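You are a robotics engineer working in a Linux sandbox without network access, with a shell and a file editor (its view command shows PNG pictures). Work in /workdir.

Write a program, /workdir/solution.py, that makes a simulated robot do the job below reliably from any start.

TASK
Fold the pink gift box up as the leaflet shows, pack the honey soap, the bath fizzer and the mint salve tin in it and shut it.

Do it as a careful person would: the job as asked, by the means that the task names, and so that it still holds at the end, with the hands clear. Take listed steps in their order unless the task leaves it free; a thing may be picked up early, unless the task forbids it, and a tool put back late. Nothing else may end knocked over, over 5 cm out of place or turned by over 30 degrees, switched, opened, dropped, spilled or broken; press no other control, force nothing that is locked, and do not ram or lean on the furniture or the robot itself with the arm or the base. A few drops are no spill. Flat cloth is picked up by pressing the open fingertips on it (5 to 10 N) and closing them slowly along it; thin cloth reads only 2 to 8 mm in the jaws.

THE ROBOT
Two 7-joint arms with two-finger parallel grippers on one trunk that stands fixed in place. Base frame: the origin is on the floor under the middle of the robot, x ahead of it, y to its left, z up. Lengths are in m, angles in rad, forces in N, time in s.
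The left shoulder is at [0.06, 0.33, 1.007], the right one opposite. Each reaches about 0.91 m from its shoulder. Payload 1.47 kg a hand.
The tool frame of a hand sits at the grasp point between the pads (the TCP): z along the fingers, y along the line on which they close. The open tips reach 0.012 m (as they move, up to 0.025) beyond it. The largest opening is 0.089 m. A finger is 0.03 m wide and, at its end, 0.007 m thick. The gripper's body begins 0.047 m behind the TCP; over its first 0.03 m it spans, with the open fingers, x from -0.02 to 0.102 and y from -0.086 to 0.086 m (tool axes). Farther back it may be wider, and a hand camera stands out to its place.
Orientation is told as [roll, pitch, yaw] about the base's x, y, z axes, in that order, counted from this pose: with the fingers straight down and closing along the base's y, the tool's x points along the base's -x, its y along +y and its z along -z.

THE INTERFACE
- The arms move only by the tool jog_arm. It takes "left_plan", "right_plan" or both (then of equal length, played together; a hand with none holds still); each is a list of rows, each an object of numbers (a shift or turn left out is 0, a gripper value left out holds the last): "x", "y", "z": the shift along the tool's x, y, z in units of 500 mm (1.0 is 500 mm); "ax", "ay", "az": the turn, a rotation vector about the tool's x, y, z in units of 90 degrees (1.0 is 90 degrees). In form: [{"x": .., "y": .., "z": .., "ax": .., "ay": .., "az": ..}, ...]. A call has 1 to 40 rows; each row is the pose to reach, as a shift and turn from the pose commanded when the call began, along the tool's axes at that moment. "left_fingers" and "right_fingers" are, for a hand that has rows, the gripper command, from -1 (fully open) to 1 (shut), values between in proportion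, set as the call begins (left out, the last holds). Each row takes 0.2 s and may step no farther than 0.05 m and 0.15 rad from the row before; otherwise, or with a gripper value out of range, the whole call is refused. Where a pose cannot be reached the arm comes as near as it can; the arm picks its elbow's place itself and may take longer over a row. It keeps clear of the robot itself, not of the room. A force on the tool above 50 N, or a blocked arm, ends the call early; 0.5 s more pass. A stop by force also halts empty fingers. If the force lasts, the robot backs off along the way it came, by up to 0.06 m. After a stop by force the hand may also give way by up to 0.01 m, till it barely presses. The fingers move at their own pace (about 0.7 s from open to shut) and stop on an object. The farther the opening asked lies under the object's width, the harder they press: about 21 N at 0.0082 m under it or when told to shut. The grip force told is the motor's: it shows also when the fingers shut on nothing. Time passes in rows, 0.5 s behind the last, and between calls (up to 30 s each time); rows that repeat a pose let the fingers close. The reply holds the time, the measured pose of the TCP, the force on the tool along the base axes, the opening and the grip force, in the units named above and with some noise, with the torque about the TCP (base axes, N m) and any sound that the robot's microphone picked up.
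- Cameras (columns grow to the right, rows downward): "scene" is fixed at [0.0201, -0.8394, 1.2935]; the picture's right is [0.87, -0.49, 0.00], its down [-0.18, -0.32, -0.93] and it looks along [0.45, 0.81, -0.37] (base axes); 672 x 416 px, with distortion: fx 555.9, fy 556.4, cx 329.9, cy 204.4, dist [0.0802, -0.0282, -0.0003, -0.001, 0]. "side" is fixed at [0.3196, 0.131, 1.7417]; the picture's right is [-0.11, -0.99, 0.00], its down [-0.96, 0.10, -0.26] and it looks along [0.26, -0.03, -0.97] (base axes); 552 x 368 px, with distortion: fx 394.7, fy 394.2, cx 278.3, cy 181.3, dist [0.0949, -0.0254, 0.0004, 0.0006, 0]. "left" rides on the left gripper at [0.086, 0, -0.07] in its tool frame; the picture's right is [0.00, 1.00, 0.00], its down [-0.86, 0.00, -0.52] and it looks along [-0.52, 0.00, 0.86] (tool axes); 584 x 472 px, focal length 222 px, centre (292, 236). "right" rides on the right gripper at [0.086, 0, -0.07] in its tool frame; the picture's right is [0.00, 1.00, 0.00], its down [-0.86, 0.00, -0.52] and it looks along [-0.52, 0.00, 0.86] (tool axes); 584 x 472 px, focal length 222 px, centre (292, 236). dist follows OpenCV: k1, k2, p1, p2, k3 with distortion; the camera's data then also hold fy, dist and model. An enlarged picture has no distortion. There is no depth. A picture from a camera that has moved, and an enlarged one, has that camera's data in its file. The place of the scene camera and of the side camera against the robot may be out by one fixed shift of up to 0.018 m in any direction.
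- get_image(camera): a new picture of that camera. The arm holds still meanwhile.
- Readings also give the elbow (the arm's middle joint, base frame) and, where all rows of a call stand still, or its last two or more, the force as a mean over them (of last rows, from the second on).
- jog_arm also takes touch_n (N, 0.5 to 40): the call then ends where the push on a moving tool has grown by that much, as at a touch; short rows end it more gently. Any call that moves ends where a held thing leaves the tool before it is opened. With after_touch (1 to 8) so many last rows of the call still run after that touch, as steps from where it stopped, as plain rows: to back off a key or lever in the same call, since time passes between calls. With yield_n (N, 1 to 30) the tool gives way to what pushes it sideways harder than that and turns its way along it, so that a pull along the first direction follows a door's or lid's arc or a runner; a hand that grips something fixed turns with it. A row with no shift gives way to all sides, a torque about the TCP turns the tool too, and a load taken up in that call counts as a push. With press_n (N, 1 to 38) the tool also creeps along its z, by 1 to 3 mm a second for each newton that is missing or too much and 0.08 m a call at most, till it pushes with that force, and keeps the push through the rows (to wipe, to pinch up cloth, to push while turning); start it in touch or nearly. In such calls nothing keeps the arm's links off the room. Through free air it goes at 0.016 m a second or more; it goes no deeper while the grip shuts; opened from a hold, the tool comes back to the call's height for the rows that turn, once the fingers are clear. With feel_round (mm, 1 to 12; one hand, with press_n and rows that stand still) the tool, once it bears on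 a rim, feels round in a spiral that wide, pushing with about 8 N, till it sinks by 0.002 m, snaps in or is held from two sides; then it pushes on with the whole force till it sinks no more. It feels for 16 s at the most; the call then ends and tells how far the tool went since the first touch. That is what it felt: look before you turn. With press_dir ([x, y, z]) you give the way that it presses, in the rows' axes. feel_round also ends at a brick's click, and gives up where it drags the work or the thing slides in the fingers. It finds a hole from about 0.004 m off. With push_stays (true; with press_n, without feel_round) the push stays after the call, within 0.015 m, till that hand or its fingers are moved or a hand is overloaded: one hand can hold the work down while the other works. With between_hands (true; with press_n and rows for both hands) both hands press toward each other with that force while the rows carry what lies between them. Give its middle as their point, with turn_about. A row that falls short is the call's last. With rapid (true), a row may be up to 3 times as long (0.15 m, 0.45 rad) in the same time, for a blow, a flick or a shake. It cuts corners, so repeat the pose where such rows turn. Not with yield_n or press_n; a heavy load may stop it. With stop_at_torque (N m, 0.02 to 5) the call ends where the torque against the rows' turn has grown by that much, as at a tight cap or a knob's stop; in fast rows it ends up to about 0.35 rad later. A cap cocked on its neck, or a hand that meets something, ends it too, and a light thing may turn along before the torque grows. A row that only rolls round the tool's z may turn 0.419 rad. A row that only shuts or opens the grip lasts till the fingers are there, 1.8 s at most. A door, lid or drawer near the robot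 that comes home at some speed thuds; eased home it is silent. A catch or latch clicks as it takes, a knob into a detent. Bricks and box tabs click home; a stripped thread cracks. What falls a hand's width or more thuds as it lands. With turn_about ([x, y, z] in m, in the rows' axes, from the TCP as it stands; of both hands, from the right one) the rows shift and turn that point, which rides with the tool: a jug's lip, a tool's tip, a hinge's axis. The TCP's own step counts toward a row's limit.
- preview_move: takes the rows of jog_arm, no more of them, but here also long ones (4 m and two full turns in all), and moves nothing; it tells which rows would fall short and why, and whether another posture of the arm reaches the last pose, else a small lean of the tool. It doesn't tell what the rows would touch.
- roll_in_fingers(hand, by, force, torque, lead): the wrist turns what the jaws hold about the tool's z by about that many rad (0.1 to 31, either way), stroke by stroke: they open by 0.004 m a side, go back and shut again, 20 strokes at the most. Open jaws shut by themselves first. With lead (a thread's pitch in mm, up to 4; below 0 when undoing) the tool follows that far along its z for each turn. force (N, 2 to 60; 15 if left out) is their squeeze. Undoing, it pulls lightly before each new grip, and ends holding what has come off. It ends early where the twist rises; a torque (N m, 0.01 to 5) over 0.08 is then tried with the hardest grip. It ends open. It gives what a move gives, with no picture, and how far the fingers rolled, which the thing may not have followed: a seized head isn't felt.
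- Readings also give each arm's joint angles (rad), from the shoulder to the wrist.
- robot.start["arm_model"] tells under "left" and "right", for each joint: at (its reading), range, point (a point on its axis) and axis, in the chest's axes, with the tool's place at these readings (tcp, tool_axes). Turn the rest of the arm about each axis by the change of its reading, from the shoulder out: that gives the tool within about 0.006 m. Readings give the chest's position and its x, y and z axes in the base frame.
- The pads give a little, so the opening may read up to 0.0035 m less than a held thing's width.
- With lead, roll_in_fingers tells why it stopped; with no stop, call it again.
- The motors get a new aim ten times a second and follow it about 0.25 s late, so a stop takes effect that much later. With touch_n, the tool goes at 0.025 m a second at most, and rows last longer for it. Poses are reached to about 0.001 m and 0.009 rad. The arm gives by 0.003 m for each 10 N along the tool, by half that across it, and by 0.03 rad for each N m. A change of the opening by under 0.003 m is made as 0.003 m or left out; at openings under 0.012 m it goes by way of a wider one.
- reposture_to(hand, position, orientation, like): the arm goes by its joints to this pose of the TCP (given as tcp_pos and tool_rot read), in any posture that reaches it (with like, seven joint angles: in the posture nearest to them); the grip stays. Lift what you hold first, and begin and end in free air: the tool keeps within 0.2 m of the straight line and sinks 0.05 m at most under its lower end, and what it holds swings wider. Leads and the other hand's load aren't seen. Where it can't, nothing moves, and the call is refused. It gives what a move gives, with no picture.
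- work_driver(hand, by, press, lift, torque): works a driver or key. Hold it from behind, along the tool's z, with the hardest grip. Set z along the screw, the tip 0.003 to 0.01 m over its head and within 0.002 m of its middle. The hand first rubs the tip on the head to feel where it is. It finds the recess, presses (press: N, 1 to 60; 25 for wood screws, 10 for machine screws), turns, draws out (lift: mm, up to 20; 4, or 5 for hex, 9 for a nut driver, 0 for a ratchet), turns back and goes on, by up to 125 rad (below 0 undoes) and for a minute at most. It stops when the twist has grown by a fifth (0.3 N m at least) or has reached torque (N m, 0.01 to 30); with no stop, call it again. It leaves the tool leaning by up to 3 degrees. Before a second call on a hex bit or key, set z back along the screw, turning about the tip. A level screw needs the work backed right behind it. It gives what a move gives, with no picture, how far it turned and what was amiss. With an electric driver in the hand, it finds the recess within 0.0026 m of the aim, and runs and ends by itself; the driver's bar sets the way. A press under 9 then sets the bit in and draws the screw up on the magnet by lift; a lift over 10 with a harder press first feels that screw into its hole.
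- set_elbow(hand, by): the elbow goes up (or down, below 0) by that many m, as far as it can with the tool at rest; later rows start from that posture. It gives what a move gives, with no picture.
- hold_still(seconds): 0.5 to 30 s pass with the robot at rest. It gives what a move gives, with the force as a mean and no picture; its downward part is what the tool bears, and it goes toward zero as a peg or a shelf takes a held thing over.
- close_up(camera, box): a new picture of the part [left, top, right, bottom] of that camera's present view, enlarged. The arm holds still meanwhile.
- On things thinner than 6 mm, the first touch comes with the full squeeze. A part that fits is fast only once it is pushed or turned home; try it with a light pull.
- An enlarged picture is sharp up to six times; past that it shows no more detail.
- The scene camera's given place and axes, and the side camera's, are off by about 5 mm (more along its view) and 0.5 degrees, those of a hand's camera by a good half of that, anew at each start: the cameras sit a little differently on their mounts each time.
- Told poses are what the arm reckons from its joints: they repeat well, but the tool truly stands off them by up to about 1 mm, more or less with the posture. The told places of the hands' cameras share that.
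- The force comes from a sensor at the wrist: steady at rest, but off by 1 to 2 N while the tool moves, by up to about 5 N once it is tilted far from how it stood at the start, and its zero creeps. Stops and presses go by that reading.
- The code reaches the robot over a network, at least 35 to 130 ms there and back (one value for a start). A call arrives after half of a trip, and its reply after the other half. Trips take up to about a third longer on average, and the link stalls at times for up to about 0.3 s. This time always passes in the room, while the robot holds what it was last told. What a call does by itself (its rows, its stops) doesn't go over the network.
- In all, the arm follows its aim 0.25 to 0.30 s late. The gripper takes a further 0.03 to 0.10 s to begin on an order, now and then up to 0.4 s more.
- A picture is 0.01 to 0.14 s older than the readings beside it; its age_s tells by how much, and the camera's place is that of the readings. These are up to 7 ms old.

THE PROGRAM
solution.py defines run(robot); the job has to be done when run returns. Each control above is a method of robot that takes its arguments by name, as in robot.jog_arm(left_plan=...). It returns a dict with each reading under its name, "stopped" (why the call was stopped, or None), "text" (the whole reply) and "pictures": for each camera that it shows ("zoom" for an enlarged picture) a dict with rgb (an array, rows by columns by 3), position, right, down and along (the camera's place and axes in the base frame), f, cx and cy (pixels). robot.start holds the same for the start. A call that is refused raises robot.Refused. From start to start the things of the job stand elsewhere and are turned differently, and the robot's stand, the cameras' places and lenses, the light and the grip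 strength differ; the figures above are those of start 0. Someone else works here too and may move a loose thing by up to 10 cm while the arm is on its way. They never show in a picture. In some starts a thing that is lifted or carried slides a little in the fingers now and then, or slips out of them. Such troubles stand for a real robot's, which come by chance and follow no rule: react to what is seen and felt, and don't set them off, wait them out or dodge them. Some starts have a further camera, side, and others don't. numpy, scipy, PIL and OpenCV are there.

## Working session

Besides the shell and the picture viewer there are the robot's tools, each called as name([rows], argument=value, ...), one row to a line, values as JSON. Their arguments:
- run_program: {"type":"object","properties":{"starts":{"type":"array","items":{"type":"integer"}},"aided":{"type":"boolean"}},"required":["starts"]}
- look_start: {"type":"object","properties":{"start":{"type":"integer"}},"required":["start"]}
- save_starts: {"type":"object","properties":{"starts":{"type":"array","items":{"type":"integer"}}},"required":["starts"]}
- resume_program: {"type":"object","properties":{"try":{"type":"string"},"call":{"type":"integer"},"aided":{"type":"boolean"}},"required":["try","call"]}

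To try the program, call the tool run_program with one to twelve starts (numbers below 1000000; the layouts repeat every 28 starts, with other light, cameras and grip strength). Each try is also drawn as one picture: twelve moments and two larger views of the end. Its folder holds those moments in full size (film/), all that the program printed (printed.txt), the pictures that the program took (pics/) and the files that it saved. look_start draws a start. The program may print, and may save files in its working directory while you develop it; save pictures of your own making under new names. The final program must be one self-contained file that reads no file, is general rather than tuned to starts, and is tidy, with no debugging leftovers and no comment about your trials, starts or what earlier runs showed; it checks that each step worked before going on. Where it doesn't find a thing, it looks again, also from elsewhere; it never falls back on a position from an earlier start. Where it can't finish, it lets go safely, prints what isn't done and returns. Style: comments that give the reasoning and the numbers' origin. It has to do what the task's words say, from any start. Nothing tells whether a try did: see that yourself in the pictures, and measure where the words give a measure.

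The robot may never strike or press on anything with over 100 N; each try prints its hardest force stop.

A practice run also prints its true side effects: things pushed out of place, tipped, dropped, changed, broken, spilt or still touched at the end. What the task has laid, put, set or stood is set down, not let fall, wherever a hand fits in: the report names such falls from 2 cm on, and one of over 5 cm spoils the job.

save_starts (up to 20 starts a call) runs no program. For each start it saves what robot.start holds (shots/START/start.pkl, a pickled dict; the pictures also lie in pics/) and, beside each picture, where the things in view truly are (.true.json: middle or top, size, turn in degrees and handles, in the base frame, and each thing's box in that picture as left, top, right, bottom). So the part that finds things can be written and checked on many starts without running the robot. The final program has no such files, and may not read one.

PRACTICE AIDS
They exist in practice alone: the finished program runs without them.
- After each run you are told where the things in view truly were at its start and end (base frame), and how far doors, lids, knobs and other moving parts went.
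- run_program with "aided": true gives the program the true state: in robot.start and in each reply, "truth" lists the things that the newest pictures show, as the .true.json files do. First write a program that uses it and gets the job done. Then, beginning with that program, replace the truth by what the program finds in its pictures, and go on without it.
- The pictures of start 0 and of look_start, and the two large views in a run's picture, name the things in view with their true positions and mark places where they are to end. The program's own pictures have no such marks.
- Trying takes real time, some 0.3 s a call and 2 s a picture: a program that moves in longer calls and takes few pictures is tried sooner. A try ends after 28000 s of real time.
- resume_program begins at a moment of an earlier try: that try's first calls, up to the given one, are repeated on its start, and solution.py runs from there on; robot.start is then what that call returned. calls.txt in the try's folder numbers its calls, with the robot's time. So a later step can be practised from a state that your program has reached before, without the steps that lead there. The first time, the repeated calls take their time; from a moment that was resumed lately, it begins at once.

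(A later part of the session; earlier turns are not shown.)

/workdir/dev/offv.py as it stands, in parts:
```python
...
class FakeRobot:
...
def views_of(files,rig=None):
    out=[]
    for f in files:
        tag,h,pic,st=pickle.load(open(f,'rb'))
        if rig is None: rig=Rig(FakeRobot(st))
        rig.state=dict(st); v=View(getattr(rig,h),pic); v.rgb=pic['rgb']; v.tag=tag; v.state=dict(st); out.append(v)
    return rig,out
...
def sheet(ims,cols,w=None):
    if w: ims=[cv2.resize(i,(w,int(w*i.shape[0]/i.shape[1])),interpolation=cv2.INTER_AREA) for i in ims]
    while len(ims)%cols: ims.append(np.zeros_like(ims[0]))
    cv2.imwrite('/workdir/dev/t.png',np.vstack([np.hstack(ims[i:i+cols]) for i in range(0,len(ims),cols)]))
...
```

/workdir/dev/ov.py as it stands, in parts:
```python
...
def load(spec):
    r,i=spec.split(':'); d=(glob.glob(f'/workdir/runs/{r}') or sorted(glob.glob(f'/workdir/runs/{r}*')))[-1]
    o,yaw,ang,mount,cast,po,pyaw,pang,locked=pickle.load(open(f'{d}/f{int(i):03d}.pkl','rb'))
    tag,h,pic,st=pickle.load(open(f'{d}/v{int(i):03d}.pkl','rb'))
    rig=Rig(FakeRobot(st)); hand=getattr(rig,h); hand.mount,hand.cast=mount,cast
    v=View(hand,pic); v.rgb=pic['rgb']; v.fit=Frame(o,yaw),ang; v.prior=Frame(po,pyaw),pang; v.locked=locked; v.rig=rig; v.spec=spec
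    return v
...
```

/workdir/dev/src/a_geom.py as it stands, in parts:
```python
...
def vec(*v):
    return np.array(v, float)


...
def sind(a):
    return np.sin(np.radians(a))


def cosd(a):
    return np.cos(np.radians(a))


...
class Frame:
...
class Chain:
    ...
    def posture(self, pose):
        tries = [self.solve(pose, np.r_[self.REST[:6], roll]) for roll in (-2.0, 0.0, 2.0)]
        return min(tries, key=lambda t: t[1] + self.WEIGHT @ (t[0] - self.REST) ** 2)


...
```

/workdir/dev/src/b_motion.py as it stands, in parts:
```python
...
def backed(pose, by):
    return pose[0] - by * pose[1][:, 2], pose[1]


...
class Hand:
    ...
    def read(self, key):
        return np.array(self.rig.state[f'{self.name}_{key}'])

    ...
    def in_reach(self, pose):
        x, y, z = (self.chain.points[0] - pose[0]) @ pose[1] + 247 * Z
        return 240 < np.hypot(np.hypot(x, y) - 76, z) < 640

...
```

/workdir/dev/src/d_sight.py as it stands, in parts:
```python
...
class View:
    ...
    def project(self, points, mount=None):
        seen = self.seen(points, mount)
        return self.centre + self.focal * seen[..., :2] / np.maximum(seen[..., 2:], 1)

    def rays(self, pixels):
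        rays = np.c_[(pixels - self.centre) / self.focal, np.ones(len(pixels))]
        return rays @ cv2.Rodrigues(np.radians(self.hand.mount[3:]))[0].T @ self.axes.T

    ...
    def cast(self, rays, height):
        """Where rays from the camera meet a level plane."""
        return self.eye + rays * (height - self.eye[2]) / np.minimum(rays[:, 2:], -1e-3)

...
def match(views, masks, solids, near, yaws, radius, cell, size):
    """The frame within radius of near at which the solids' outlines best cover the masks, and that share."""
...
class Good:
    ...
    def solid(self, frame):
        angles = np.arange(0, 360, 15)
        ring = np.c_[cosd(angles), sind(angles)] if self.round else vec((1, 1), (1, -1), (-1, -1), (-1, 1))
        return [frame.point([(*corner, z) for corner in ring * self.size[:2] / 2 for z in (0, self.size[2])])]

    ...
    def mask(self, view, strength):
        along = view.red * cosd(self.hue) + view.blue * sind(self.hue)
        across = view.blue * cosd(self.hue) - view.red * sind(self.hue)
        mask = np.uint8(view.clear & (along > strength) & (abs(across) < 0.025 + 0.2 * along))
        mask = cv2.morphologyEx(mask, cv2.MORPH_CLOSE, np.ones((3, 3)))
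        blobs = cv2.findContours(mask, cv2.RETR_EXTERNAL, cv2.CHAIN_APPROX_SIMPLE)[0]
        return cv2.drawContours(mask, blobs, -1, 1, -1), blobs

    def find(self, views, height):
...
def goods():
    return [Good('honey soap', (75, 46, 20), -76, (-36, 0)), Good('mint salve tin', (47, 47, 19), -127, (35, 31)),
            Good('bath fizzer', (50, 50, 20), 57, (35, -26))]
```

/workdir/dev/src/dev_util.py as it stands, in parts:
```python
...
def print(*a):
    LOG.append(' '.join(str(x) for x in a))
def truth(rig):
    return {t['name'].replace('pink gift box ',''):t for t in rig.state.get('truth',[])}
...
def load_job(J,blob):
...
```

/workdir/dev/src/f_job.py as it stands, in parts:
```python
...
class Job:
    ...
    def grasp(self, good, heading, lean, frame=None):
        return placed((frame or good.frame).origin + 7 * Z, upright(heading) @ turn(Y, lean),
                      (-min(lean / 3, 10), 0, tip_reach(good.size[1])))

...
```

```bash
cd /workdir && sed -n 430,860p dev/src/f_job.py
```

```text
    def take_first_side(self, goal):
        for hand, end in ((self.left, 1), (self.left, -1), (self.right, -1), (self.right, 1)):
            if all(hand.can_take(self.side_grip(-1, end, 88, frame)) for frame in between(self.box, goal)[::6]):
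                self.withdraw(*[other for other in self.rig.hands if other is not hand])
                self.take_side(hand, -1, end)
                return hand, end
        raise Trouble('the box is out of reach')

    def front_grip(self, box=None):
        return (box or self.box).pose((0, -78.2, 20), tool(-Z, X), (0, 0, tip_reach(10)))

    def carry_by_front(self, goal):
        if not self.right.loaded:
            self.withdraw(self.left)
            self.take(self.right, self.front_grip, 30, 'front wall')
        self.carry(self.right, lambda frame: raised(self.front_grip(frame), 0.5), goal)

    def fetch(self, goal):
        if 'front' not in self.locked:
            self.clear_way(between(self.box, goal), 3)
        if self.box_is_at(goal):
            return
        if 'front' in self.locked:
            hand = self.right
            self.carry_by_front(goal)
        else:
            hand, end = self.take_first_side(goal)
            self.carry_by_side(hand, end, goal)
        self.let_go(hand, 90)
        self.locate(hand)
        self.withdraw(hand)

    # ---- the sides

    def edge_lift(self, hand, crease, hinge, out, length, rise, ease, camera):
        """Raise a flat flap by the friction of one fingertip on its cut edge; ends beside the raised edge."""
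        newtons, rot = 13, tool(-out * sind(5) - Z * cosd(5), camera)
        tip = finger(rot, out, 40)

        def at(reach, height):
            return self.box.pose(hinge + reach * out + height * Z, rot, tip)

        def push():
            return (hand.force - zero) @ self.box.rot @ out

        def height():
            return self.box.local(hand.where(tip))[2]

        for attempt in range(4):
            hand.follow(at(length + 6, 90), opening=40, rest=1)
            self.locate(hand)
            if self.angles.get(crease, 0) > 11:
                break
            self.work_on(crease)
            hand.follow(at(length + 6, 30))
            hand.approach(at(length + 6, 7))
            hand.follow(rest=3)
            zero = hand.force
            hand.touch(-11 * Z)
            reach, level = length - newtons / 2, height() - 0.5
            for _ in range(4):
                hand.follow(at(reach, level), step=3, rest=2)
                if push() > newtons - 1:
                    break
                reach -= (newtons - push()) / 1.8
            rep(self, hand, 'in', tip)  # DEV
            while push() > 0.3 * newtons and height() < rise:
                level += 3.3
                reach -= 3.3 * np.tan(np.arcsin((height() + MID) / length)) + np.clip((newtons - push()) / 2.5, -1.5, 1.5)
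                hand.follow(at(reach, level), step=1.2, rest=1)
            if push() > 0.3 * newtons:
                rep(self, hand, 'lifted', tip)  # DEV
                self.rig.wait(3)
                hand.follow(at(ease, rise + 0.3), step=4)
                break
            rep(self, hand, 'SLIPPED', tip)  # DEV
            hand.follow(at(length + 6, height() + 3), step=4)
        else:
            raise Trouble('a panel does not lift off the table')
        hand.follow(at(length + 6, 0.6 * rise), at(length + 6, 2), step=4)
        rep(self, hand, 'set')  # DEV
        return at

    def raise_side(self, lifter, holder, side, end):
        lifter.travel(self.box.pose((side * 120, end * 120, 160), tool(-Z, end * Y)), height=self.level + 160)
        self.locate(lifter)
        self.hold_base(holder, -end, 34, brace=4 * side * X)
        at = self.edge_lift(lifter, SIDE[side], vec(side * HALF_X, end * 20, 0), side * X, 49.2, 33, 36, end * Y)
        lifter.follow(*[at(46 * cosd(a) + MID * sind(a), 49.2 * sind(a) - 8.5 - a / 7) for a in range(15, 91, 3)], step=4)
        lifter.follow(self.side_grip(side, end, 90), step=5, opening=14)
        self.clamp(lifter, 'side')
        self.leave_base(holder, -end)

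    def crease_side(self, hand, side, end, angle=149):
        self.crease(hand, lambda a: self.side_grip(side, end, a), 90, angle, 12)
        ears = -10 if angle > 140 else 0
        self.angles |= {SIDE[side]: at_rest(angle) - 2, FRONT_EAR[side]: ears, BACK_EAR[side]: ears}

    def leave_side(self, hand, side):
        self.let_go(hand, 90)
        self.locate(hand)
        check(self.angles[SIDE[side]] > 80, 'a side does not stay up')
        self.unsure = ()

    def first_side(self):
        if self.angles.get(SIDE[-1], 0) < 35:
            if not self.box_is_at(self.plan[0], 12):
                self.lay_out()
            _, lifter, end = self.plan
            hand, holder = self.rig.hands[::1 if lifter == 'left' else -1]
            self.withdraw(holder)
            self.raise_side(hand, holder, -1, end)
            self.withdraw(holder)
        else:
            self.clear_way(between(self.box, self.twist_place), 3)
            hand, end = self.take_first_side(self.twist_place)
        self.carry_by_side(hand, end, self.twist_place)
        if hand is self.right:
            self.crease_side(hand, -1, end, 122)
            self.let_go(hand)
            hand, end = self.take_first_side(self.twist_place)
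            self.carry_by_side(hand, end, self.twist_place)
        self.crease_side(hand, -1, end)
        self.carry_by_side(hand, end, self.station)
        self.leave_side(hand, -1)

    def second_side(self):
        self.fetch(self.station)
        if self.angles.get(SIDE[1], 0) < 35:
            self.raise_side(self.left, self.right, 1, 1)
        else:
            self.take_side(self.left, 1, 1)
        self.crease_side(self.left, 1, 1)
        self.leave_side(self.left, 1)

    # ---- the ears and the front wall

    def fold_ear(self, hand, side, end):
        ear = (BACK_EAR if end > 0 else FRONT_EAR)[side]
        if ear in self.locked:
            return
        start, opening = (40, 80) if ear in self.unsure else (-10, 36)

        def grip(angle=start):
            return pinch(self.box, {SIDE[side]: 88.5, ear: angle}, ear, (side * (HALF_X + 21), end * (EAR_Y + 36)),
                         -side * X, -side * end * Y)

        self.take(hand, grip, opening, 'ear', [grip(70)])
        self.work_on(ear)
        self.crease(hand, grip, start, 146, 10)
        self.let_go(hand)
        self.angles[ear] = 87
        self.locate(hand)
        check(self.angles[ear] > 72, 'an ear does not stay in')
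        self.angles[ear], self.unsure = 87, ()
        self.locked.add(ear)

    def front_ears(self):
        self.fetch(self.station)
        self.hold_base(self.left, 1, 20, offset=100)
        for side in (1, -1):
            self.fold_ear(self.right, side, -1)
        self.right.travel(self.box.pose((0, -160, 140), tool(-Z, X)))
        self.left.let_up(15)
        self.rig.clicks = 0

    def astride(self, inner, lean, width, x=0):
        rot = tool(Y * sind(lean) - Z * cosd(lean), X)
        return self.box.pose((x, *inner), rot, finger(rot, Y, width))

    def curl_front(self, hand):
        at = self.edge_lift(hand, 'front', vec(0, -130.6, 0), -Y, 53.6, 38, 46, X)
        hand.follow(*[at(np.interp(a, (8, 30), (98, 95)) * cosd(a) - WALL, 98 * sind(a) - 11 - a / 7)
                      for a in range(8, 93, 4)], step=4)
        rep(self, hand, 'arc')  # DEV
        self.rig.wait(5)
        hand.follow(at(-10, 74), at(36, 62), at(60, 62), at(60, 110), step=12)
        rep(self, hand, 'free')  # DEV
        self.angles |= CURLED

    def roll_over(self, hand):
        def spread(*steps):
            for inner, outer in steps:
                span = vec(*inner) - outer
                width, lean = np.linalg.norm(span), np.degrees(np.arctan2(span[1], span[0]))
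                hand.follow(self.astride(inner, lean, width), step=3, swing=4, opening=width)
            rep(self, hand, 'rolled', finger(hand.aim[1], Y, hand.width))  # DEV

        hand.follow(self.astride((-175, 110), 45, 50), opening=50)
        hand.follow(*[self.astride(p, 45, 50) for p in ((-175, 60), (-146, 62), (-114, 80))], step=8)
        self.angles |= HALF_ROLLED
        spread(((-92, 74), (-114, 44)), ((-76, 66), (-93, 40)), ((-71, 61), (-84, 37)), ((-68, 56), (-83, 32)),
               ((-66, 51), (-83, 27)), ((-66, 47), (-83, 23)))
        self.rig.wait(8)
        spread(((-58, 50), (-83, 27)), ((-38, 46), (-83, 32)), ((-38, 32), (-83, 28)), ((-46, 20), (-83, 20)),
               ((-52, 15), (-83, 15)), ((-58, 11), (-83, 11)))
        self.rig.wait(4)
        for y, width in ((-63, 20), (-68, 15), (-73, 0), (-77, 0), (-81, 0), (-85, 0)):
            hand.follow(self.astride((y, 10), 0, max(width, 10)), step=3, opening=width, rest=3)
            if hand.width < 10.5:
                break
        rep(self, hand, 'squeezed', finger(hand.aim[1], Y, hand.width))  # DEV
        hand.press(30)
        rep(self, hand, f'clicks {self.rig.clicks}', finger(hand.aim[1], Y, hand.width))  # DEV
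        hand.let_up(0)
        hand.grip(30)
        hand.let_up(60)
        hand.follow(self.astride((-78, 75), 0, 0), opening=0, rest=3)
        hand.follow(self.astride((-78, 57), 0, 0))
        hand.press(18)
        rep(self, hand, f'clicks {self.rig.clicks}', (0, 0, tip_reach(0)))  # DEV
        hand.let_up(50)

    def front_wall(self):
        hand = self.right
        if self.rig.clicks < 2:
            self.fetch(self.station)
            hand.travel(self.box.pose((0, -190, 140), tool(-Z, X)))
            self.hold_base(self.left, 1, 34)
            if self.angles.get('front', 0) < 18:
                self.curl_front(hand)
            self.locate(hand)
            check(self.angles['front'] > 14, 'the front wall does not stay curled')
            self.roll_over(hand)
            self.leave_base(self.left, 1)
        check(self.rig.clicks >= 2, 'the tabs of the front wall did not click home')
        self.locked |= {*CURLED, *SIDE.values()}
        self.angles |= dict.fromkeys(self.locked, 90)
        self.unsure = ()

    def back_ears(self):
        hand = self.right
        self.fetch(self.station)
        hand.travel(raised(self.front_grip(), 85))
        self.locate(hand)
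        hand.follow(self.astride((-78, 100), 40, 0, 30), opening=0)
        hand.approach(self.astride((-78, 60), 40, 0, 30))
        hand.press(12)
        rep(self, hand, 'rim', (0, 0, tip_reach(0)))  # DEV
        for side in (1, -1):
            self.fold_ear(self.left, side, 1)
        hand.let_up(40)

    # ---- the back wall and the lid

    def flap_grip(self, back, lid=0, angle=0, box=None):
        return pinch(box or self.box, {'back': back, 'lid': lid, 'flap': angle}, 'flap', (0, 300), -Y, X)

    def view_lid(self, part):
        self.work_on('back', part)
        x = 82 * part[1] if part in WING.values() else 0
        self.left.travel(self.box.pose((x, 190, 280), upright(90)), height=self.level + 220)
        self.locate(self.left)

    def back_wall(self):
        left, right = self.left, self.right
        self.carry_by_front(self.station)
        self.work_on('back')
        tipped = [self.box.tipped(vec(0, -83, 0), angle) for angle in (0, 5, 10, 15)]
        box, start = tipped[-1], self.angles['back']
        try:
            right.follow(*[self.front_grip(frame) for frame in tipped[1:]], swing=3)
            rep(self, right, 'tipped')  # DEV
            grip = self.flap_grip(start - 2, -1, 0, box)
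            left.travel(backed(grip, 60), [grip], height=self.level + 130)
            left.grip(50)
            left.approach(grip)
            self.clamp(left, 'flap')
            left.follow(*[backed(self.flap_grip(a, box=box), 2) for a in np.linspace(start, 90, 19)[1:]], step=12)
            self.rig.wait(10)
            rep(self, left, 'raised')  # DEV
            left.follow(*[self.flap_grip(a, box=box) for a in range(85, 45, -5)], step=15)
        finally:
            self.let_go(left)
            right.follow(*[self.front_grip(frame) for frame in tipped[-2::-1]], swing=3)
        rep(self, right, 'level')  # DEV
        self.angles |= {'back': 37, 'lid': 0}
        self.view_lid('flap')
        check(self.angles['back'] > 28, 'the back wall does not stay up')

    def crease_on_lid(self, name, grip, opening, back, angle, before=None):
        """Pinch a part of the raised lid, lower the lid to back and crease the part."""
        self.work_on('back', name)
        hand, start, hung = self.left, self.angles[name], self.angles['back']
        back = min(back, hung)
        before = before or backed(grip(hung, start), 60)
        hand.travel(before, [grip(hung, start), grip(back, (start + angle) / 2)], height=self.level + 210)
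        hand.grip(opening)
        hand.approach(grip(hung, start))
        self.clamp(hand, 'lid')
        hand.follow(*[grip(b, start) for b in np.linspace(hung, back, 4)[1:]], step=15)
        self.crease(hand, lambda a: grip(back, a), start, angle, 10 if angle > 130 else 6)
        self.let_go(hand)
        self.angles |= {name: at_rest(angle), 'back': min(back + 2, hung)}
        self.view_lid(name)

    def wing_grip(self, side, slant):
        way = -Y * cosd(slant) - side * X * sind(slant)
        return lambda back, angle: pinch(self.box, self.angles | {'back': back, WING[side]: angle}, WING[side],
                                         (side * 114.5, 240), way, -side * X)

    def lid_parts(self):
        if not self.right.loaded:
            self.carry_by_front(self.station)
            self.view_lid(self.unsure[-1])
        self.angles = dict.fromkeys(WING.values(), 0) | self.angles
        for side in (1, -1):
            if self.angles[WING[side]] < 58:
                before = backed(self.wing_grip(side, 8)(self.angles['back'], self.angles[WING[side]]), 60)
                self.crease_on_lid(WING[side], self.wing_grip(side, 18), 60, 90, 120, before)
                check(self.angles[WING[side]] > 58, 'a wing does not stay up')
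        for side in (-1, 1, -1, 1):
            if self.angles[WING[side]] < 82:
                self.crease_on_lid(WING[side], self.wing_grip(side, 68), 40, 25, 150)
        check(min(self.angles[wing] for wing in WING.values()) > 75, 'a wing does not stay up')
        if self.angles['flap'] < 55:
            self.crease_on_lid('flap', lambda back, angle: self.flap_grip(back, self.angles['lid'], angle), 60, 20, 122)
        check(self.angles['flap'] > 55, 'the flap does not stay up')
        self.carry_by_front(self.last_place)
        self.let_go(self.right, 100)
        self.unsure = ()

    # ---- shutting

    def lid_hand(self, spot, lean, width=OPEN):
        rot = tool(-Y * sind(lean) - Z * cosd(lean), X)
        return self.box.pose((0, *spot), rot, finger(rot, -Y, width))

    def on_lid(self, ajar, gap=0):
        lean = min(40, ajar + 7)
        reach = (OPEN * cosd(lean) - MID - gap) / cosd(ajar) if ajar <= 33 else np.interp(ajar, (33, 80), (73, 95))
        clear = MID + 6.3 * max(0, sind(ajar - lean))
        return self.lid_hand((HALF_Y - reach * cosd(ajar) + clear * sind(ajar),
                              MID + WALL + reach * sind(ajar) + clear * cosd(ajar)), lean)

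    def tucker(self, y, z):
        rot = tool(Y * sind(55) - Z * cosd(55), X)
        return self.box.pose((0, y, z), rot, (0, 6.3 * np.sign(rot[2, 1]), tip_reach(0)))

    def is_shut(self):
        return self.angles['back'] + self.angles['lid'] > 174 and self.angles['flap'] > 60

    def shut_lid(self):
        left, right = self.left, self.right
        if self.is_shut():
            return
        self.fetch(self.last_place)
        self.withdraw(left)
        right.travel(self.box.pose((0, -90, 150), tool(-Z, X)))
        self.locate(right)
        right.sweep(self.tucker(-130, 110), opening=0)
        right.follow(self.tucker(-100, 45), self.tucker(-84, 40), step=12)
        left.travel(self.lid_hand((325, 150), 40, 0), height=self.level + 240)
        left.follow(self.lid_hand((325, 25), 40, 0), opening=0)
        self.work_on('lid')
        for width, angles in ((0, range(8, 33, 4)), (OPEN, range(48, 89, 4))):
            left.grip(width)
            left.follow(*[self.lid_hand((HALF_Y + 5 + r * cosd(a), MID + r * sind(a)), 40, width)
                          for a in angles for r in [np.interp(a, (32, 65, 88), (185, 178, 145))]], step=12)
            rep(self, left, 'arc')  # DEV
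        left.follow(*[self.on_lid(a, 5) for a in (80, 75, 70, 60, 55, 50, 45, 40, 35, 32, 27, 22)], step=6)
        rep(self, left, 'ajar')  # DEV
        right.follow(self.tucker(-105, 45), self.tucker(-108, 88), self.tucker(-88, 89), step=10)
        self.box = Frame(self.box.point((0, 5, 0)), self.box.yaw)
        right.follow(self.tucker(-80, 86), self.tucker(-72, 83), self.tucker(-63, 80), step=3)
        rep(self, right, 'pushed')  # DEV
        for ajar, y, z in ((19, -63, 72), (16, -64, 66), (13, -67, 65), (10, -70, 65)):
            left.follow(self.on_lid(ajar), step=3)
            right.follow(self.tucker(y, z), step=3)
            rep(self, right, f'down {ajar} L{left.force}')  # DEV
        right.follow(self.tucker(-100, 70), self.tucker(-140, 110), step=10)
        for ajar in (6, 2, 0):
            left.follow(self.on_lid(ajar, 1), step=2)
            rep(self, left, f'home {ajar}')  # DEV
        self.rig.wait(5)
        left.let_up(10)
        left.shift(120 * Z)
        rep(self, left, 'up')  # DEV
        self.angles |= SHUT
        self.withdraw(right)
        self.over_box(left, 0, 220)
        self.locate(left)
        check(self.is_shut(), 'the lid does not stay shut')

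    # ---- the whole job

    def release(self, hand):
        hand.loaded = False
        with suppress(Trouble):
            hand.let_up(3)
        hand.follow(opening=min(hand.width + 22, OPEN), rest=3, may_stop=True)
        hand.follow(backed(hand.aim, 80), step=15, may_stop=True)

    def free_hands(self):
        good = self.carried
        if good and abs(self.right.width - good.size[1]) < 8:
            with suppress(Trouble):
                self.set_down(Frame(good.frame.origin, good.hold[0]))
        self.carried = None
        for hand in self.rig.hands:
            if hand.aim[0][2] < self.level + 255 or hand.loaded:
                with suppress(Trouble):
                    self.release(hand)
        for hand in self.rig.hands:
            with suppress(Trouble):
                self.withdraw(hand)

    def do(self, step):
        for attempt in range(6):
            try:
                if attempt and self.table:
                    self.find_box()
                    self.withdraw(self.left)
                step()
                return True
            except Exception as trouble:
                print(f'Trouble: {trouble}. Letting go.')
                print('TROUBLE', step.__name__, '' if isinstance(trouble, Trouble) else traceback.format_exc()[-700:], angs(self.rig))  # DEV
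                self.free_hands()
        return False

    def steps(self):
        return [(self.survey, 'find the box and the goods'), (self.feel_table, 'feel for the table'),
                (self.lay_out, 'lay the box out'), (self.calibrate, 'check the cameras against the box'),
                (self.first_side, 'fold up the first side'), (self.second_side, 'fold up the second side'),
                (self.front_ears, 'fold in the front ears'), (self.front_wall, 'roll the front wall over'),
                (self.back_ears, 'fold in the back ears'), (self.back_wall, 'raise the back wall'),
                (self.lid_parts, 'fold the wings and the flap'), (self.pack, 'pack the goods'),
                (self.shut_lid, 'shut the lid')]
```

```bash
cd /workdir && cat dev/e11.py dev/rs.py dev/src/dev_util.py dev/o11.py dev/offv.py dev/sum.py; cat runs/052_start9/log.txt; ls runs/052_start9
```

```text
FIRST,LAST,BLOB=None,None,None
#RESUME
def run(robot):
    J=Job(robot); steps=[s for s,_ in J.steps()]; names=[s.__name__ for s in steps]
    if BLOB:
        import base64,zlib; load_job(J,zlib.decompress(base64.b64decode(BLOB)))
    try:
        for step in steps[names.index(FIRST) if FIRST else 0:names.index(LAST)+1 if LAST else None]:
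            print('==',step.__name__,getattr(J.rig,'ncall',0),J.rig.state['time']); save_job(J,step.__name__)
            if 'before_step' in globals(): before_step(J,step.__name__)
            if not J.do(step): print('NOT DONE',step.__name__); break
        else:
            if not LAST: J.withdraw(*J.rig.hands)
            print('DONE',angs(J.rig))
    except Exception: print('Traceback',traceback.format_exc()[-900:])
    dump_log()
# usage: rs.py exp.py [run step [last]]  -> builds solution.py (resuming at that step's saved state) and prints the call number
import sys,glob,base64,zlib,pickle
src=''.join(open(f).read() for f in sorted(glob.glob('/workdir/dev/src/[a-z]_*.py'))+sorted(glob.glob('/workdir/dev/src/dev_*.py')))
e=open(sys.argv[1]).read(); a=sys.argv[2:]
if a and a[0]!='-':
    d=(glob.glob(f'/workdir/runs/{a[0]}') or sorted(glob.glob(f'/workdir/runs/{a[0]}*')))[-1]; b=open(f'{d}/job_{a[1]}.pkl','rb').read()
    e=e.replace('#RESUME',f"FIRST,LAST,BLOB={a[1]!r},{(a[2] if len(a)>2 else None)!r},{base64.b64encode(zlib.compress(b))!r}"); print(d.split('/')[-1],'call',pickle.loads(b)[2])
elif a: e=e.replace('#RESUME',f"LAST={a[1]!r}")
open('/workdir/solution.py','w').write(src+e); compile(src+e,'s','exec')
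import pickle, os, sys, traceback
np.set_printoptions(precision=1, suppress=True, linewidth=200)
SHORT={'right side':'RS','left side':'LS','right front ear':'RFE','left front ear':'LFE','right back ear':'RBE','left back ear':'LBE','front wall':'FW','wall top':'WT','inner wall':'IW','back wall':'BW','lid':'LID','lid flap':'FL','right lid wing':'RW','left lid wing':'LW'}
MINE={('side',1):'RS',('side',-1):'LS',('front ear',1):'RFE',('front ear',-1):'LFE',('back ear',1):'RBE',('back ear',-1):'LBE','front':'FW','rim':'WT','inner':'IW','back':'BW','lid':'LID','flap':'FL',('wing',1):'RW',('wing',-1):'LW'}
LOG=[]
_print=print
def print(*a):
    LOG.append(' '.join(str(x) for x in a))
def truth(rig):
    return {t['name'].replace('pink gift box ',''):t for t in rig.state.get('truth',[])}
def true_frame(rig):
    T=truth(rig); t=T['pink gift box']; c=1000*np.array(t['centre']); c[2]=740
    yaw=t['yaw']
    if 'left side' in T and 'right side' in T and 'back wall' in T and 'front wall' in T:
        a=np.array(T['right side']['pivot'])-T['left side']['pivot']; b=np.array(T['back wall']['pivot'])-T['front wall']['pivot']
        yaw=np.degrees(np.arctan2(a[1]-b[0],a[0]+b[1]))
    return Frame(c,yaw)
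SEEN={}
def angs(rig):
    T=truth(rig); ch=[n for n in SHORT if n in T and abs(T[n]['now']-SEEN.get(n,0))>0.9]
    for n in ch: SEEN[n]=T[n]['now']
    s=' '.join(f"{SHORT[n]}={T[n]['now']:.0f}" for n in ch)
    if 'pink gift box' in T:
        t=T['pink gift box']; b=f" box={','.join(str(int(round(1000*x))) for x in t['centre'])},{t['yaw']:.0f},{t['tilt']}"
        if b!=SEEN.get('box'): s+=b; SEEN['box']=b
    return s
def ints(v,d=0): return ','.join(f'{x:.{d}f}' for x in v)
def rep(J,h,tag='',pt=(0,0,0)):
    F=J.box; st=h.rig.state
    print(f'{h.rig.ncall}',tag,h.name[0],ints(F.local(h.where(pt))),'F'+ints(F.rot.T@h.force),f'w{h.width:.1f}',angs(h.rig),(st['stopped'] or '')[:30])
def seen(J,h,fit):
    T=truth(J.rig); s=''
    if 'pink gift box' in T:
        t=true_frame(J.rig); s='err '+ints(np.r_[fit.box.origin-t.origin,(fit.box.yaw-t.yaw+180)%360-180][[0,1,3]],1)
        tr={SHORT[n]:T[n]['now'] for n in SHORT if n in T}
        s+=' '+' '.join(f"{MINE[n]}~{a:.0f}({tr[MINE[n]]:.0f})" for n,a in fit.angles.items() if MINE[n] in tr and abs(a-tr[MINE[n]])>2.5)
    else: s=ints(np.r_[fit.box.origin[:2],fit.box.yaw],1)+' '+' '.join(f'{MINE[n]}~{a:.0f}' for n,a in fit.angles.items() if n not in J.locked)
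    print(f'{J.rig.ncall} see{J.rig.nshot}',h.name[0],fit.matched,f'{fit.share:.2f}',s)
    pickle.dump((fit.box.origin,fit.box.yaw,fit.angles,h.mount,h.cast,J.box.origin,J.box.yaw,J.angles,J.locked),open(f'f{J.rig.nshot:03d}.pkl','wb'))
def goodseen(J,g,heading,lean):
    T=truth(J.rig); s=''
    if g.name in T: t=T[g.name]; s='err '+ints(np.r_[g.frame.origin[:2]-1000*np.array(t['centre'][:2]),0 if g.round else (g.frame.yaw-t['yaw']+90)%180-90])
    print(f'{J.rig.ncall} see{J.rig.nshot}',g.name[:5],ints(g.frame.origin[:2]),f'h{heading:.0f} l{lean} {g.share:.2f}',s)
def keep(rig,hand,view):
    st={k:v for k,v in rig.state.items() if k not in ('pictures',)}
    st.setdefault('arm_model',START0['arm_model'])
    rig.nshot=getattr(rig,'nshot',0)+1
    pickle.dump(('',hand.name,dict(rig.state['pictures'][hand.name]),st),open(f'v{rig.nshot:03d}.pkl','wb'))
def zoom(rig,P,cam='scene',size=150):
    if not hasattr(rig,'cams'): rig.cams={}
    c=rig.cams.get(cam)
    if c is None: c=rig.cams[cam]=rig.call('get_image',camera=cam)['pictures'][cam]
    d=np.array(P)-1000*np.array(c['position']); z=d@c['along']; u=c['cx']+c['f']*(d@c['right'])/z; v=c['cy']+c['f']*(d@c['down'])/z; r=c['f']*size/z
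    H,W=c['rgb'].shape[:2]
    return rig.call('close_up',camera=cam,box=[int(max(0,u-r)),int(max(0,v-r*.75)),int(min(W,u+r)),int(min(H,v+r*.75))])
def handgap(rig,a=None,wa=None):
    return round(float(gap_to_hand(hand_points(rig.left.pose,rig.left.width),rig.right.pose,rig.right.width)))
def save_job(J,name):
    d={k:v for k,v in J.__dict__.items() if k not in ('rig','left','right')}
    def flat(o):
        if isinstance(o,(Frame,Good,Table)): return ('OBJ',type(o).__name__,flat(o.__dict__))
        if isinstance(o,dict): return {k:flat(v) for k,v in o.items()}
        if isinstance(o,list): return [flat(v) for v in o]
        if isinstance(o,tuple) and o and isinstance(o[0],Frame): return [flat(v) for v in o]
        return o
    pickle.dump((flat(d),[(h.mount,h.cast,h.aim,h.loaded) for h in J.rig.hands],getattr(J.rig,'ncall',0)),open(f'job_{name}.pkl','wb'))
def load_job(J,blob):
    d,hs,n=pickle.loads(blob)
    def un(o):
        if isinstance(o,tuple) and len(o)==3 and isinstance(o[0],str) and o[0]=='OBJ':
            c=globals()[o[1]]; x=c.__new__(c); x.__dict__.update(un(o[2])); return x
        if isinstance(o,dict): return {k:un(v) for k,v in o.items()}
        if isinstance(o,list): return [un(v) for v in o]
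        return o
    J.__dict__.update(un(d)); J.rig.ncall=n
    for h,(m,c,a,l) in zip(J.rig.hands,hs): h.mount,h.cast,h.aim,h.loaded=m,c,a,l
def dump_log(tail=3):
    open('log.txt','w').write('\n'.join(LOG)+'\n')
    for l in [l for l in LOG if l.startswith(('TROUBLE','Traceback','NOT','DONE'))][-tail:]: _print(l[:200])
exec(open('/workdir/dev/offv.py').read().replace("class FakeRobot","print=_print\nclass FakeRobot"))
tag,h,pic,st=pickle.load(open('/workdir/runs/050_start13/v012.pkl','rb'))
J=Job(FakeRobot(st)); load_job(J,open('/workdir/runs/050_start13/job_calibrate_both.pkl','rb').read())
np.set_printoptions(precision=2)
hand=J.right; S=hand.chain.points[0]
print(hand.chain.forward(np.zeros(7))[2]-S, hand.chain.forward(np.zeros(7))[0]-S)
for z in (760,840,920,1000):
  q=None
  for r in range(620,800,15):
    pose=vec(S[0]+r*.7,S[1]+r*.714,z),upright(0)
    q,m=hand.chain.posture(pose); q2,m2=hand.chain.solve(pose,q,relax=0)
    for _ in range(5): q2,m2=hand.chain.solve(pose,q2,relax=0)
    x,y,zz=(S-pose[0])@pose[1]+247*Z
    print(z,r,round(np.hypot(np.hypot(x,y)-76,zz)),round(m,1),round(m2,1),round(q2[3],2),end=' | ')
    if m2>3: break
  print()
exec(open('/workdir/dev/off.py').read())
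import time
class FakeRobot:
    def __init__(s,st): s.start=st
def views_of(files,rig=None):
    out=[]
    for f in files:
        tag,h,pic,st=pickle.load(open(f,'rb'))
        if rig is None: rig=Rig(FakeRobot(st))
        rig.state=dict(st); v=View(getattr(rig,h),pic); v.rgb=pic['rgb']; v.tag=tag; v.state=dict(st); out.append(v)
    return rig,out
def overlay(v,box,ang,scale=1):
    im=cv2.resize(cv2.cvtColor(v.rgb,cv2.COLOR_RGB2BGR),None,fx=scale,fy=scale); m=cv2.resize(np.uint8(~v.clear),None,fx=scale,fy=scale)>0
    im[m]=(im[m]*.5+np.array([90,30,0])).astype(np.uint8)
    i,n,p=v.outline(box,ang)
    if len(i):
        d=v.steps(p,n,3)
        for q,e in zip(p,d): cv2.circle(im,(int((q[0]+.5)*scale),int((q[1]+.5)*scale)),1,(0,160,0) if abs(e)<1.2 else (0,0,255) if np.isnan(e) else (0,200,255),-1)
    return im
def sheet(ims,cols,w=None):
    if w: ims=[cv2.resize(i,(w,int(w*i.shape[0]/i.shape[1])),interpolation=cv2.INTER_AREA) for i in ims]
    while len(ims)%cols: ims.append(np.zeros_like(ims[0]))
    cv2.imwrite('/workdir/dev/t.png',np.vstack([np.hstack(ims[i:i+cols]) for i in range(0,len(ims),cols)]))
def err(a,b): return np.r_[a.origin-b.origin,(a.yaw-b.yaw+180)%360-180]
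# sum.py RUN : anomalies and margins of all tries of a run
import sys,glob,re
for d in sorted(glob.glob(f'/workdir/runs/{sys.argv[1]}*')):
    L=open(d+'/log.txt').read().split('\n'); step=''; low=[]; big=[]; notes=[]
    for l in L:
        if l.startswith('=='): step=l.split()[1]
        m=re.match(r'\d+ see(\d+) [lr] (\d+) ([\d.]+) err ([-\d.]+),([-\d.]+),([-\d.]+)',l)
        if m:
            if float(m[3])<0.7 or int(m[2])<60: low.append(f'{step}:{m[1]}={m[2]}/{m[3]}')
            if step not in('survey','feel_table','lay_out') and (max(abs(float(m[4])),abs(float(m[5])))>3.5 or abs(float(m[6]))>1.2): big.append(f'{step}:{m[1]}={m[4]},{m[5]},{m[6]}')
        if re.search('SLIPPED|REFUSED|Trouble|Traceback',l): notes.append(step+':'+re.sub(r'the commanded.*|Trouble: ','',l)[:90])
    print(d.split('_')[-1],[l[:38] for l in L if l.startswith('plan')][-1:],'LOW',*low,'BIG',*big); [print('    ',n) for n in notes[:8]]
== survey 0 0.0
8 see4 l 441 0.63 err -1.5,-4.2,0.2 
8 see4 l 683 0.97 err 0.2,-1.6,0.0 
== feel_table 8 20.1
11 see5 l 213 0.98 err 1.1,-1.4,0.1 
level 739.9647953419852 edge 474.0
18 see6 l 116 0.55 err -4.4,3.9,-1.0 
== lay_out 18 39.4
plan [605. 110. 740.] 31.617812391622266 right -1
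Trouble: the honey soap is out of reach. Letting go.
TROUBLE lay_out   box=679,324,742,33,0
23 see7 l 148 0.66 err -3.3,2.6,-0.8 
plan [605. 110. 740.] 31.869757243293492 right -1
Trouble: the honey soap is out of reach. Letting go.
TROUBLE lay_out  
26 see8 l 146 0.66 err -3.2,2.7,-0.8 
plan [605. 110. 740.] 31.847845523841926 right -1
Trouble: the honey soap is out of reach. Letting go.
TROUBLE lay_out  
29 see9 l 145 0.66 err -3.3,2.8,-0.8 
plan [605. 110. 740.] 31.813620120621778 right -1
Trouble: the honey soap is out of reach. Letting go.
TROUBLE lay_out  
32 see10 l 145 0.66 err -3.3,3.0,-0.8 
plan [605. 110. 740.] 31.83377707754579 right -1
Trouble: the honey soap is out of reach. Letting go.
TROUBLE lay_out  
35 see11 l 145 0.66 err -3.4,3.0,-0.8 
plan [605. 110. 740.] 31.819761815971077 right -1
Trouble: the honey soap is out of reach. Letting go.
TROUBLE lay_out  
NOT DONE lay_out
calls.txt
f004.pkl
f005.pkl
f006.pkl
f007.pkl
f008.pkl
f009.pkl
f010.pkl
f011.pkl
film
film.png
job_feel_table.pkl
job_lay_out.pkl
job_survey.pkl
log.txt
pics
printed.txt
solution.py
v001.pkl
v002.pkl
v003.pkl
v004.pkl
v005.pkl
v006.pkl
v007.pkl
v008.pkl
v009.pkl
v010.pkl
v011.pkl
```

```bash
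cd /workdir && cat dev/off.py; cat > dev/o14.py <<'E'
exec(open('/workdir/dev/offv.py').read().replace("class FakeRobot","print=_print\nclass FakeRobot"))
d='/workdir/runs/052_start9/'
tag,h,pic,st=pickle.load(open(d+'v006.pkl','rb'))
for name in ('feel_table','lay_out'):
    J=Job(FakeRobot(st)); load_job(J,open(d+f'job_{name}.pkl','rb').read())
    print(name,[(g.name,g.frame.origin,g.frame.yaw) for g in J.goods],J.box.origin,[h.mount for h in J.rig.hands])
g=J.goods[0]
for heading in g.frame.yaw+vec(0,180):
    for lean in (0,15,30,45):
        pose=J.grasp(g,heading,lean); p,m=J.right.chain.posture(pose)
        print(heading,lean,J.right.in_reach(pose),J.right.in_reach(backed(pose,100)),m,p)
E
python3 dev/o14.py
```

```text
import glob,pickle
src=''.join(open(f).read() for f in sorted(glob.glob('/workdir/dev/src/[a-z]_*.py'))+sorted(glob.glob('/workdir/dev/src/dev_*.py')))
exec(src)
CH={h:Chain(START0['arm_model'][h],START0['chest position'],START0['chest axes']) for h in HANDS}
def mkJ(x,y,yaw=0):
    J=Folder.__new__(Folder); J.box=Frame((x,y,740),yaw); return J
def gap(a,wa,b,wb): return round(min(gap_to_hand(hand_points(a,wa,5),b,wb),gap_to_hand(hand_points(b,wb,5),a,wa)))
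def wrist(h,pose):
    q,m=CH[h].posture(pose); P=CH[h].forward(q)[2]
    return round(m),np.round(q,1)
def box_points(box,ang,skip=()):
    out={}
    for n,(_,_,_,o) in PANELS.items():
        if n in skip: continue
        o=np.array(o,np.float32); lo,hi=o.min(0),o.max(0)
        g=[(x,y) for x in np.linspace(lo[0],hi[0],int((hi[0]-lo[0])/5)+2) for y in np.linspace(lo[1],hi[1],int((hi[1]-lo[1])/5)+2) if cv2.pointPolygonTest(o,(float(x),float(y)),True)>=-.01]
        r,t=folded(n,ang); out[n]=box.point(np.c_[np.array(g),np.full(len(g),1.5)]@r.T+t)
    return out
def check(h,pose,w,box,ang,skip=(),other=None,q0=None):
    g={n:gap_to_hand(p,pose,w)-1.5 for n,p in box_points(box,ang,skip).items()}; n=min(g,key=g.get)
    q,m=CH[h].posture(pose) if q0 is None else CH[h].solve(pose,q0,relax=0)
    P=CH[h].forward(q)[2]
    s=f"miss {m:.0f} q {np.round(q,1)} table {hand_points(pose,w)[:,2].min()-740:.0f} {n} {g[n]:.0f} wrist {np.round(P[5]).astype(int)} elbow z {P[3][2]:.0f}"
    if other: s+=f" hands {gap(pose,w,*other)}"
    return q,s
TRAY={('side',1):90,('side',-1):90,('front ear',1):90,('front ear',-1):90,'front':90,'rim':90,'inner':90,('back ear',1):87,('back ear',-1):87}
feel_table [('honey soap', array([ 588.5, -124.5,  746.3]), 102.0), ('mint salve tin', array([618.4, -36.1, 746.3]), 0.0), ('bath fizzer', array([ 721.7, -145.7,  746.3]), 0.0)] [678.2 322.4 746.3] [array([ 0.3, -1.8, -1.2,  0.2,  0.1,  0. ]), array([-1.6,  1.1, -0.9, -0.1, -0.2,  0.1])]
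lay_out [('honey soap', array([413.4, 561.9, 740. ]), 178.0), ('mint salve tin', array([619.6, -32.1, 740. ]), 0.0), ('bath fizzer', array([ 721.7, -145.7,  740. ]), 0.0)] [674.6 327.9 740. ] [array([ 0.3, -1.8, -1.2,  0.2,  0.1,  0. ]), array([-1.6,  1.1, -0.9, -0.1, -0.2,  0.1])]
178.0 0 False False 217.18333093904837 [ 1.2  1.2  0.   0.7 -0.   1.1 -1.9]
178.0 15 False False 238.6979845007914 [ 1.1  1.2  0.2  0.7 -0.   1.2 -1.9]
178.0 30 False False 225.97078943998986 [ 0.9  1.3  0.4  0.8  0.   1.  -2. ]
178.0 45 False False 290.5171277883999 [ 1.   1.6  0.5  0.1  0.   1.7 -1.9]
358.0 0 False False 201.49003472898323 [ 1.2  1.2 -0.   0.8  0.   1.   1.2]
358.0 15 False False 195.51774870505864 [ 1.3  1.2 -0.2  0.7 -0.   1.   1.3]
358.0 30 False False 190.0477806483642 [ 1.4  1.5 -0.4  0.4 -0.   1.1  1.4]
358.0 45 False False 179.85029586991453 [ 1.4  1.7 -0.6  0.  -0.   1.2  1.5]
```

```bash
cd /workdir && cat > dev/o15.py <<'E'
exec(open('/workdir/dev/offv.py').read().replace("class FakeRobot","print=_print\nclass FakeRobot"))
d='/workdir/runs/052_start9/'
rig,vs=views_of([d+f'v00{i}.pkl' for i in range(1,7)])
J=Job(FakeRobot(vs[-1].state)); load_job(J,open(d+'job_lay_out.pkl','rb').read())
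for h,g in zip(rig.hands,J.rig.hands): h.mount=g.mount
ims=[]
for v in vs:
    im=cv2.cvtColor(v.rgb,cv2.COLOR_RGB2BGR).copy()
    for g in J.goods:
        f=g.find([v],740); print(g.name,None if f is None else f.origin,round(g.share,2))
        if f: cv2.polylines(im,[cv2.convexHull(np.int32(v.project(g.solid(f)[0])))],True,(0,0,255),1)
    ims.append(im)
sheet(ims,3)
E
python3 dev/o15.py
```

```text
honey soap None 0.45
mint salve tin [619.6 -43.3 740. ] 0.8
bath fizzer None 0.45
honey soap [ 591.5 -120.3  740. ] 1.01
mint salve tin [622.5 -26.7 740. ] 1.05
bath fizzer [ 726.2 -139.7  740. ] 1.05
honey soap None 0.45
mint salve tin None 0.45
bath fizzer None 0.45
honey soap [ 589.6 -124.1  740. ] 1.03
mint salve tin [619.9 -34.4 740. ] 1.11
bath fizzer [ 724.8 -146.6  740. ] 1.06
honey soap [409.  566.4 740. ] 0.77
mint salve tin [618.8 -39.1 740. ] 0.81
bath fizzer None 0.45
honey soap None 0.45
mint salve tin None 0.45
bath fizzer None 0.45
```

View /workdir/dev/t.png

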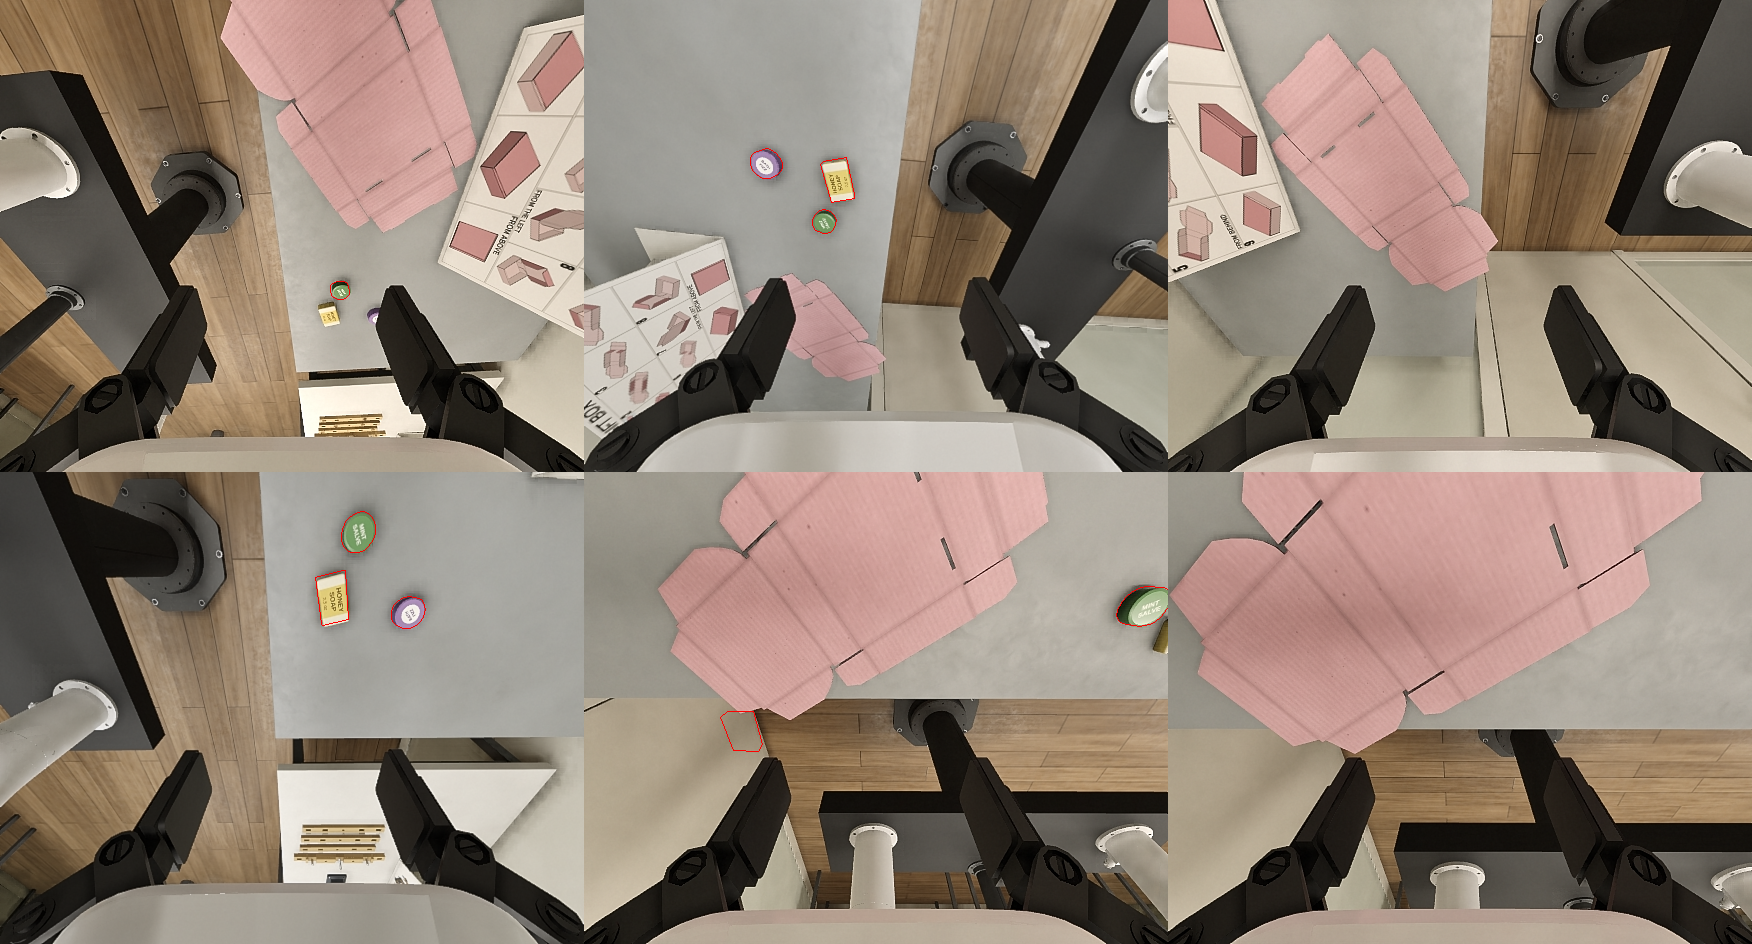

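```bash
cd /workdir && nproc && cat > dev/o16.py <<'E'
exec(open('/workdir/dev/offv.py').read().replace("class FakeRobot","print=_print\nclass FakeRobot"))
import sys,os
from multiprocessing import Pool
def one(d):
    cv2.setNumThreads(1)
    fs=sorted(glob.glob(d+'/v*.pkl')); out=[]; rig=None
    last=sorted(glob.glob(d+'/job_*.pkl'),key=os.path.getmtime)
    for f in fs:
        rig,(v,)=views_of([f],rig)
        ff=f.replace('/v0','/f0').replace('/v1','/f1')
        if os.path.exists(ff): v.hand.mount=pickle.load(open(ff,'rb'))[3]
        T=truth(rig)
        for g in goods():
            for blob in g.mask(v,0.13)[1]:
                rim=v.cast(v.rays(cv2.convexHull(blob)[:,0]),750); mid=vec(*(rim.min(0)+rim.max(0))[:2]/2,740)
                if 900<cv2.contourArea(np.float32(rim[:,:2]))<7000 and np.linalg.norm(mid-v.origin)<650:
                    fr,sh=match([v],[g.mask(v,0.055)[0]],g.solid,Frame(mid,0),[0] if g.round else range(0,180,6),20,1.0,75)
                    sh-=np.linalg.norm(mid-v.origin)/4000
                    m=cv2.drawContours(np.zeros(v.red.shape,np.uint8),[blob],-1,1,-1)>0
                    al=(v.red*cosd(g.hue)+v.blue*sind(g.hue))[m]
                    e=np.linalg.norm(fr.origin[:2]-1000*np.array(T[g.name]['centre'][:2])) if g.name in T else 999
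                    out.append((d.split('/')[-1],f[-7:-4],g.name,round(sh,2),round(float(np.percentile(al,80)),2),round(e),fr.origin[:2].round()))
    return out
ds=sorted(glob.glob('/workdir/runs/05[012]_*'))
with Pool(4) as p: R=sum(p.map(one,ds),[])
pickle.dump(R,open('/workdir/dev/finds.pkl','wb'))
for g in goods():
    t=np.array([r[3:5] for r in R if r[2]==g.name and r[5]<15 and r[3]>0.45]); print(g.name,len(t),'share pct',np.percentile(t[:,0],[0,2,10,50]).round(2).tolist(),'peak',np.percentile(t[:,1],[0,2,10,50]).round(2).tolist())
    f=[r for r in R if r[2]==g.name and r[5]>=15 and r[3]>0.4]; print(' false',len(f))
    for r in sorted(f,key=lambda r:-r[3])[:14]: print('   ',*r)
E
time python3 dev/o16.py
```

```text
2
honey soap 295 share pct [0.47, 0.51, 0.69, 0.88] peak [0.46, 0.49, 0.53, 0.61]
 false 67
    052_start26 014 honey soap 0.85 0.14 523 [454. 316.]
    050_start12 024 honey soap 0.84 0.14 432 [286. 151.]
    052_start26 024 honey soap 0.83 0.14 429 [314. 131.]
    050_start1 035 honey soap 0.82 0.16 721 [871. 340.]
    051_start13 005 honey soap 0.82 0.14 613 [406. 592.]
    052_start3 003 honey soap 0.82 0.14 715 [333. 519.]
    052_start3 027 honey soap 0.82 0.14 444 [302. 141.]
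    051_start13 017 honey soap 0.81 0.15 519 [384. 293.]
    052_start7 003 honey soap 0.81 0.14 666 [333. 522.]
    052_start9 007 honey soap 0.81 0.13 714 [402. 567.]
    052_start9 011 honey soap 0.81 0.13 713 [404. 567.]
    050_start1 038 honey soap 0.8 0.16 721 [873. 338.]
    050_start13 005 honey soap 0.8 0.14 613 [405. 592.]
    050_start13 011 honey soap 0.8 0.14 766 [407. 552.]
mint salve tin 296 share pct [0.47, 0.53, 0.66, 0.88] peak [0.23, 0.26, 0.33, 0.44]
 false 2
    052_start9 001 mint salve tin 0.79 0.45 17 [619. -49.]
    052_start5 015 mint salve tin 0.45 0.48 15 [ 691. -135.]
bath fizzer 247 share pct [0.46, 0.52, 0.76, 0.98] peak [0.31, 0.33, 0.37, 0.41]
 false 0
real	0m21.508s
user	0m41.290s
sys	0m0.691s
```

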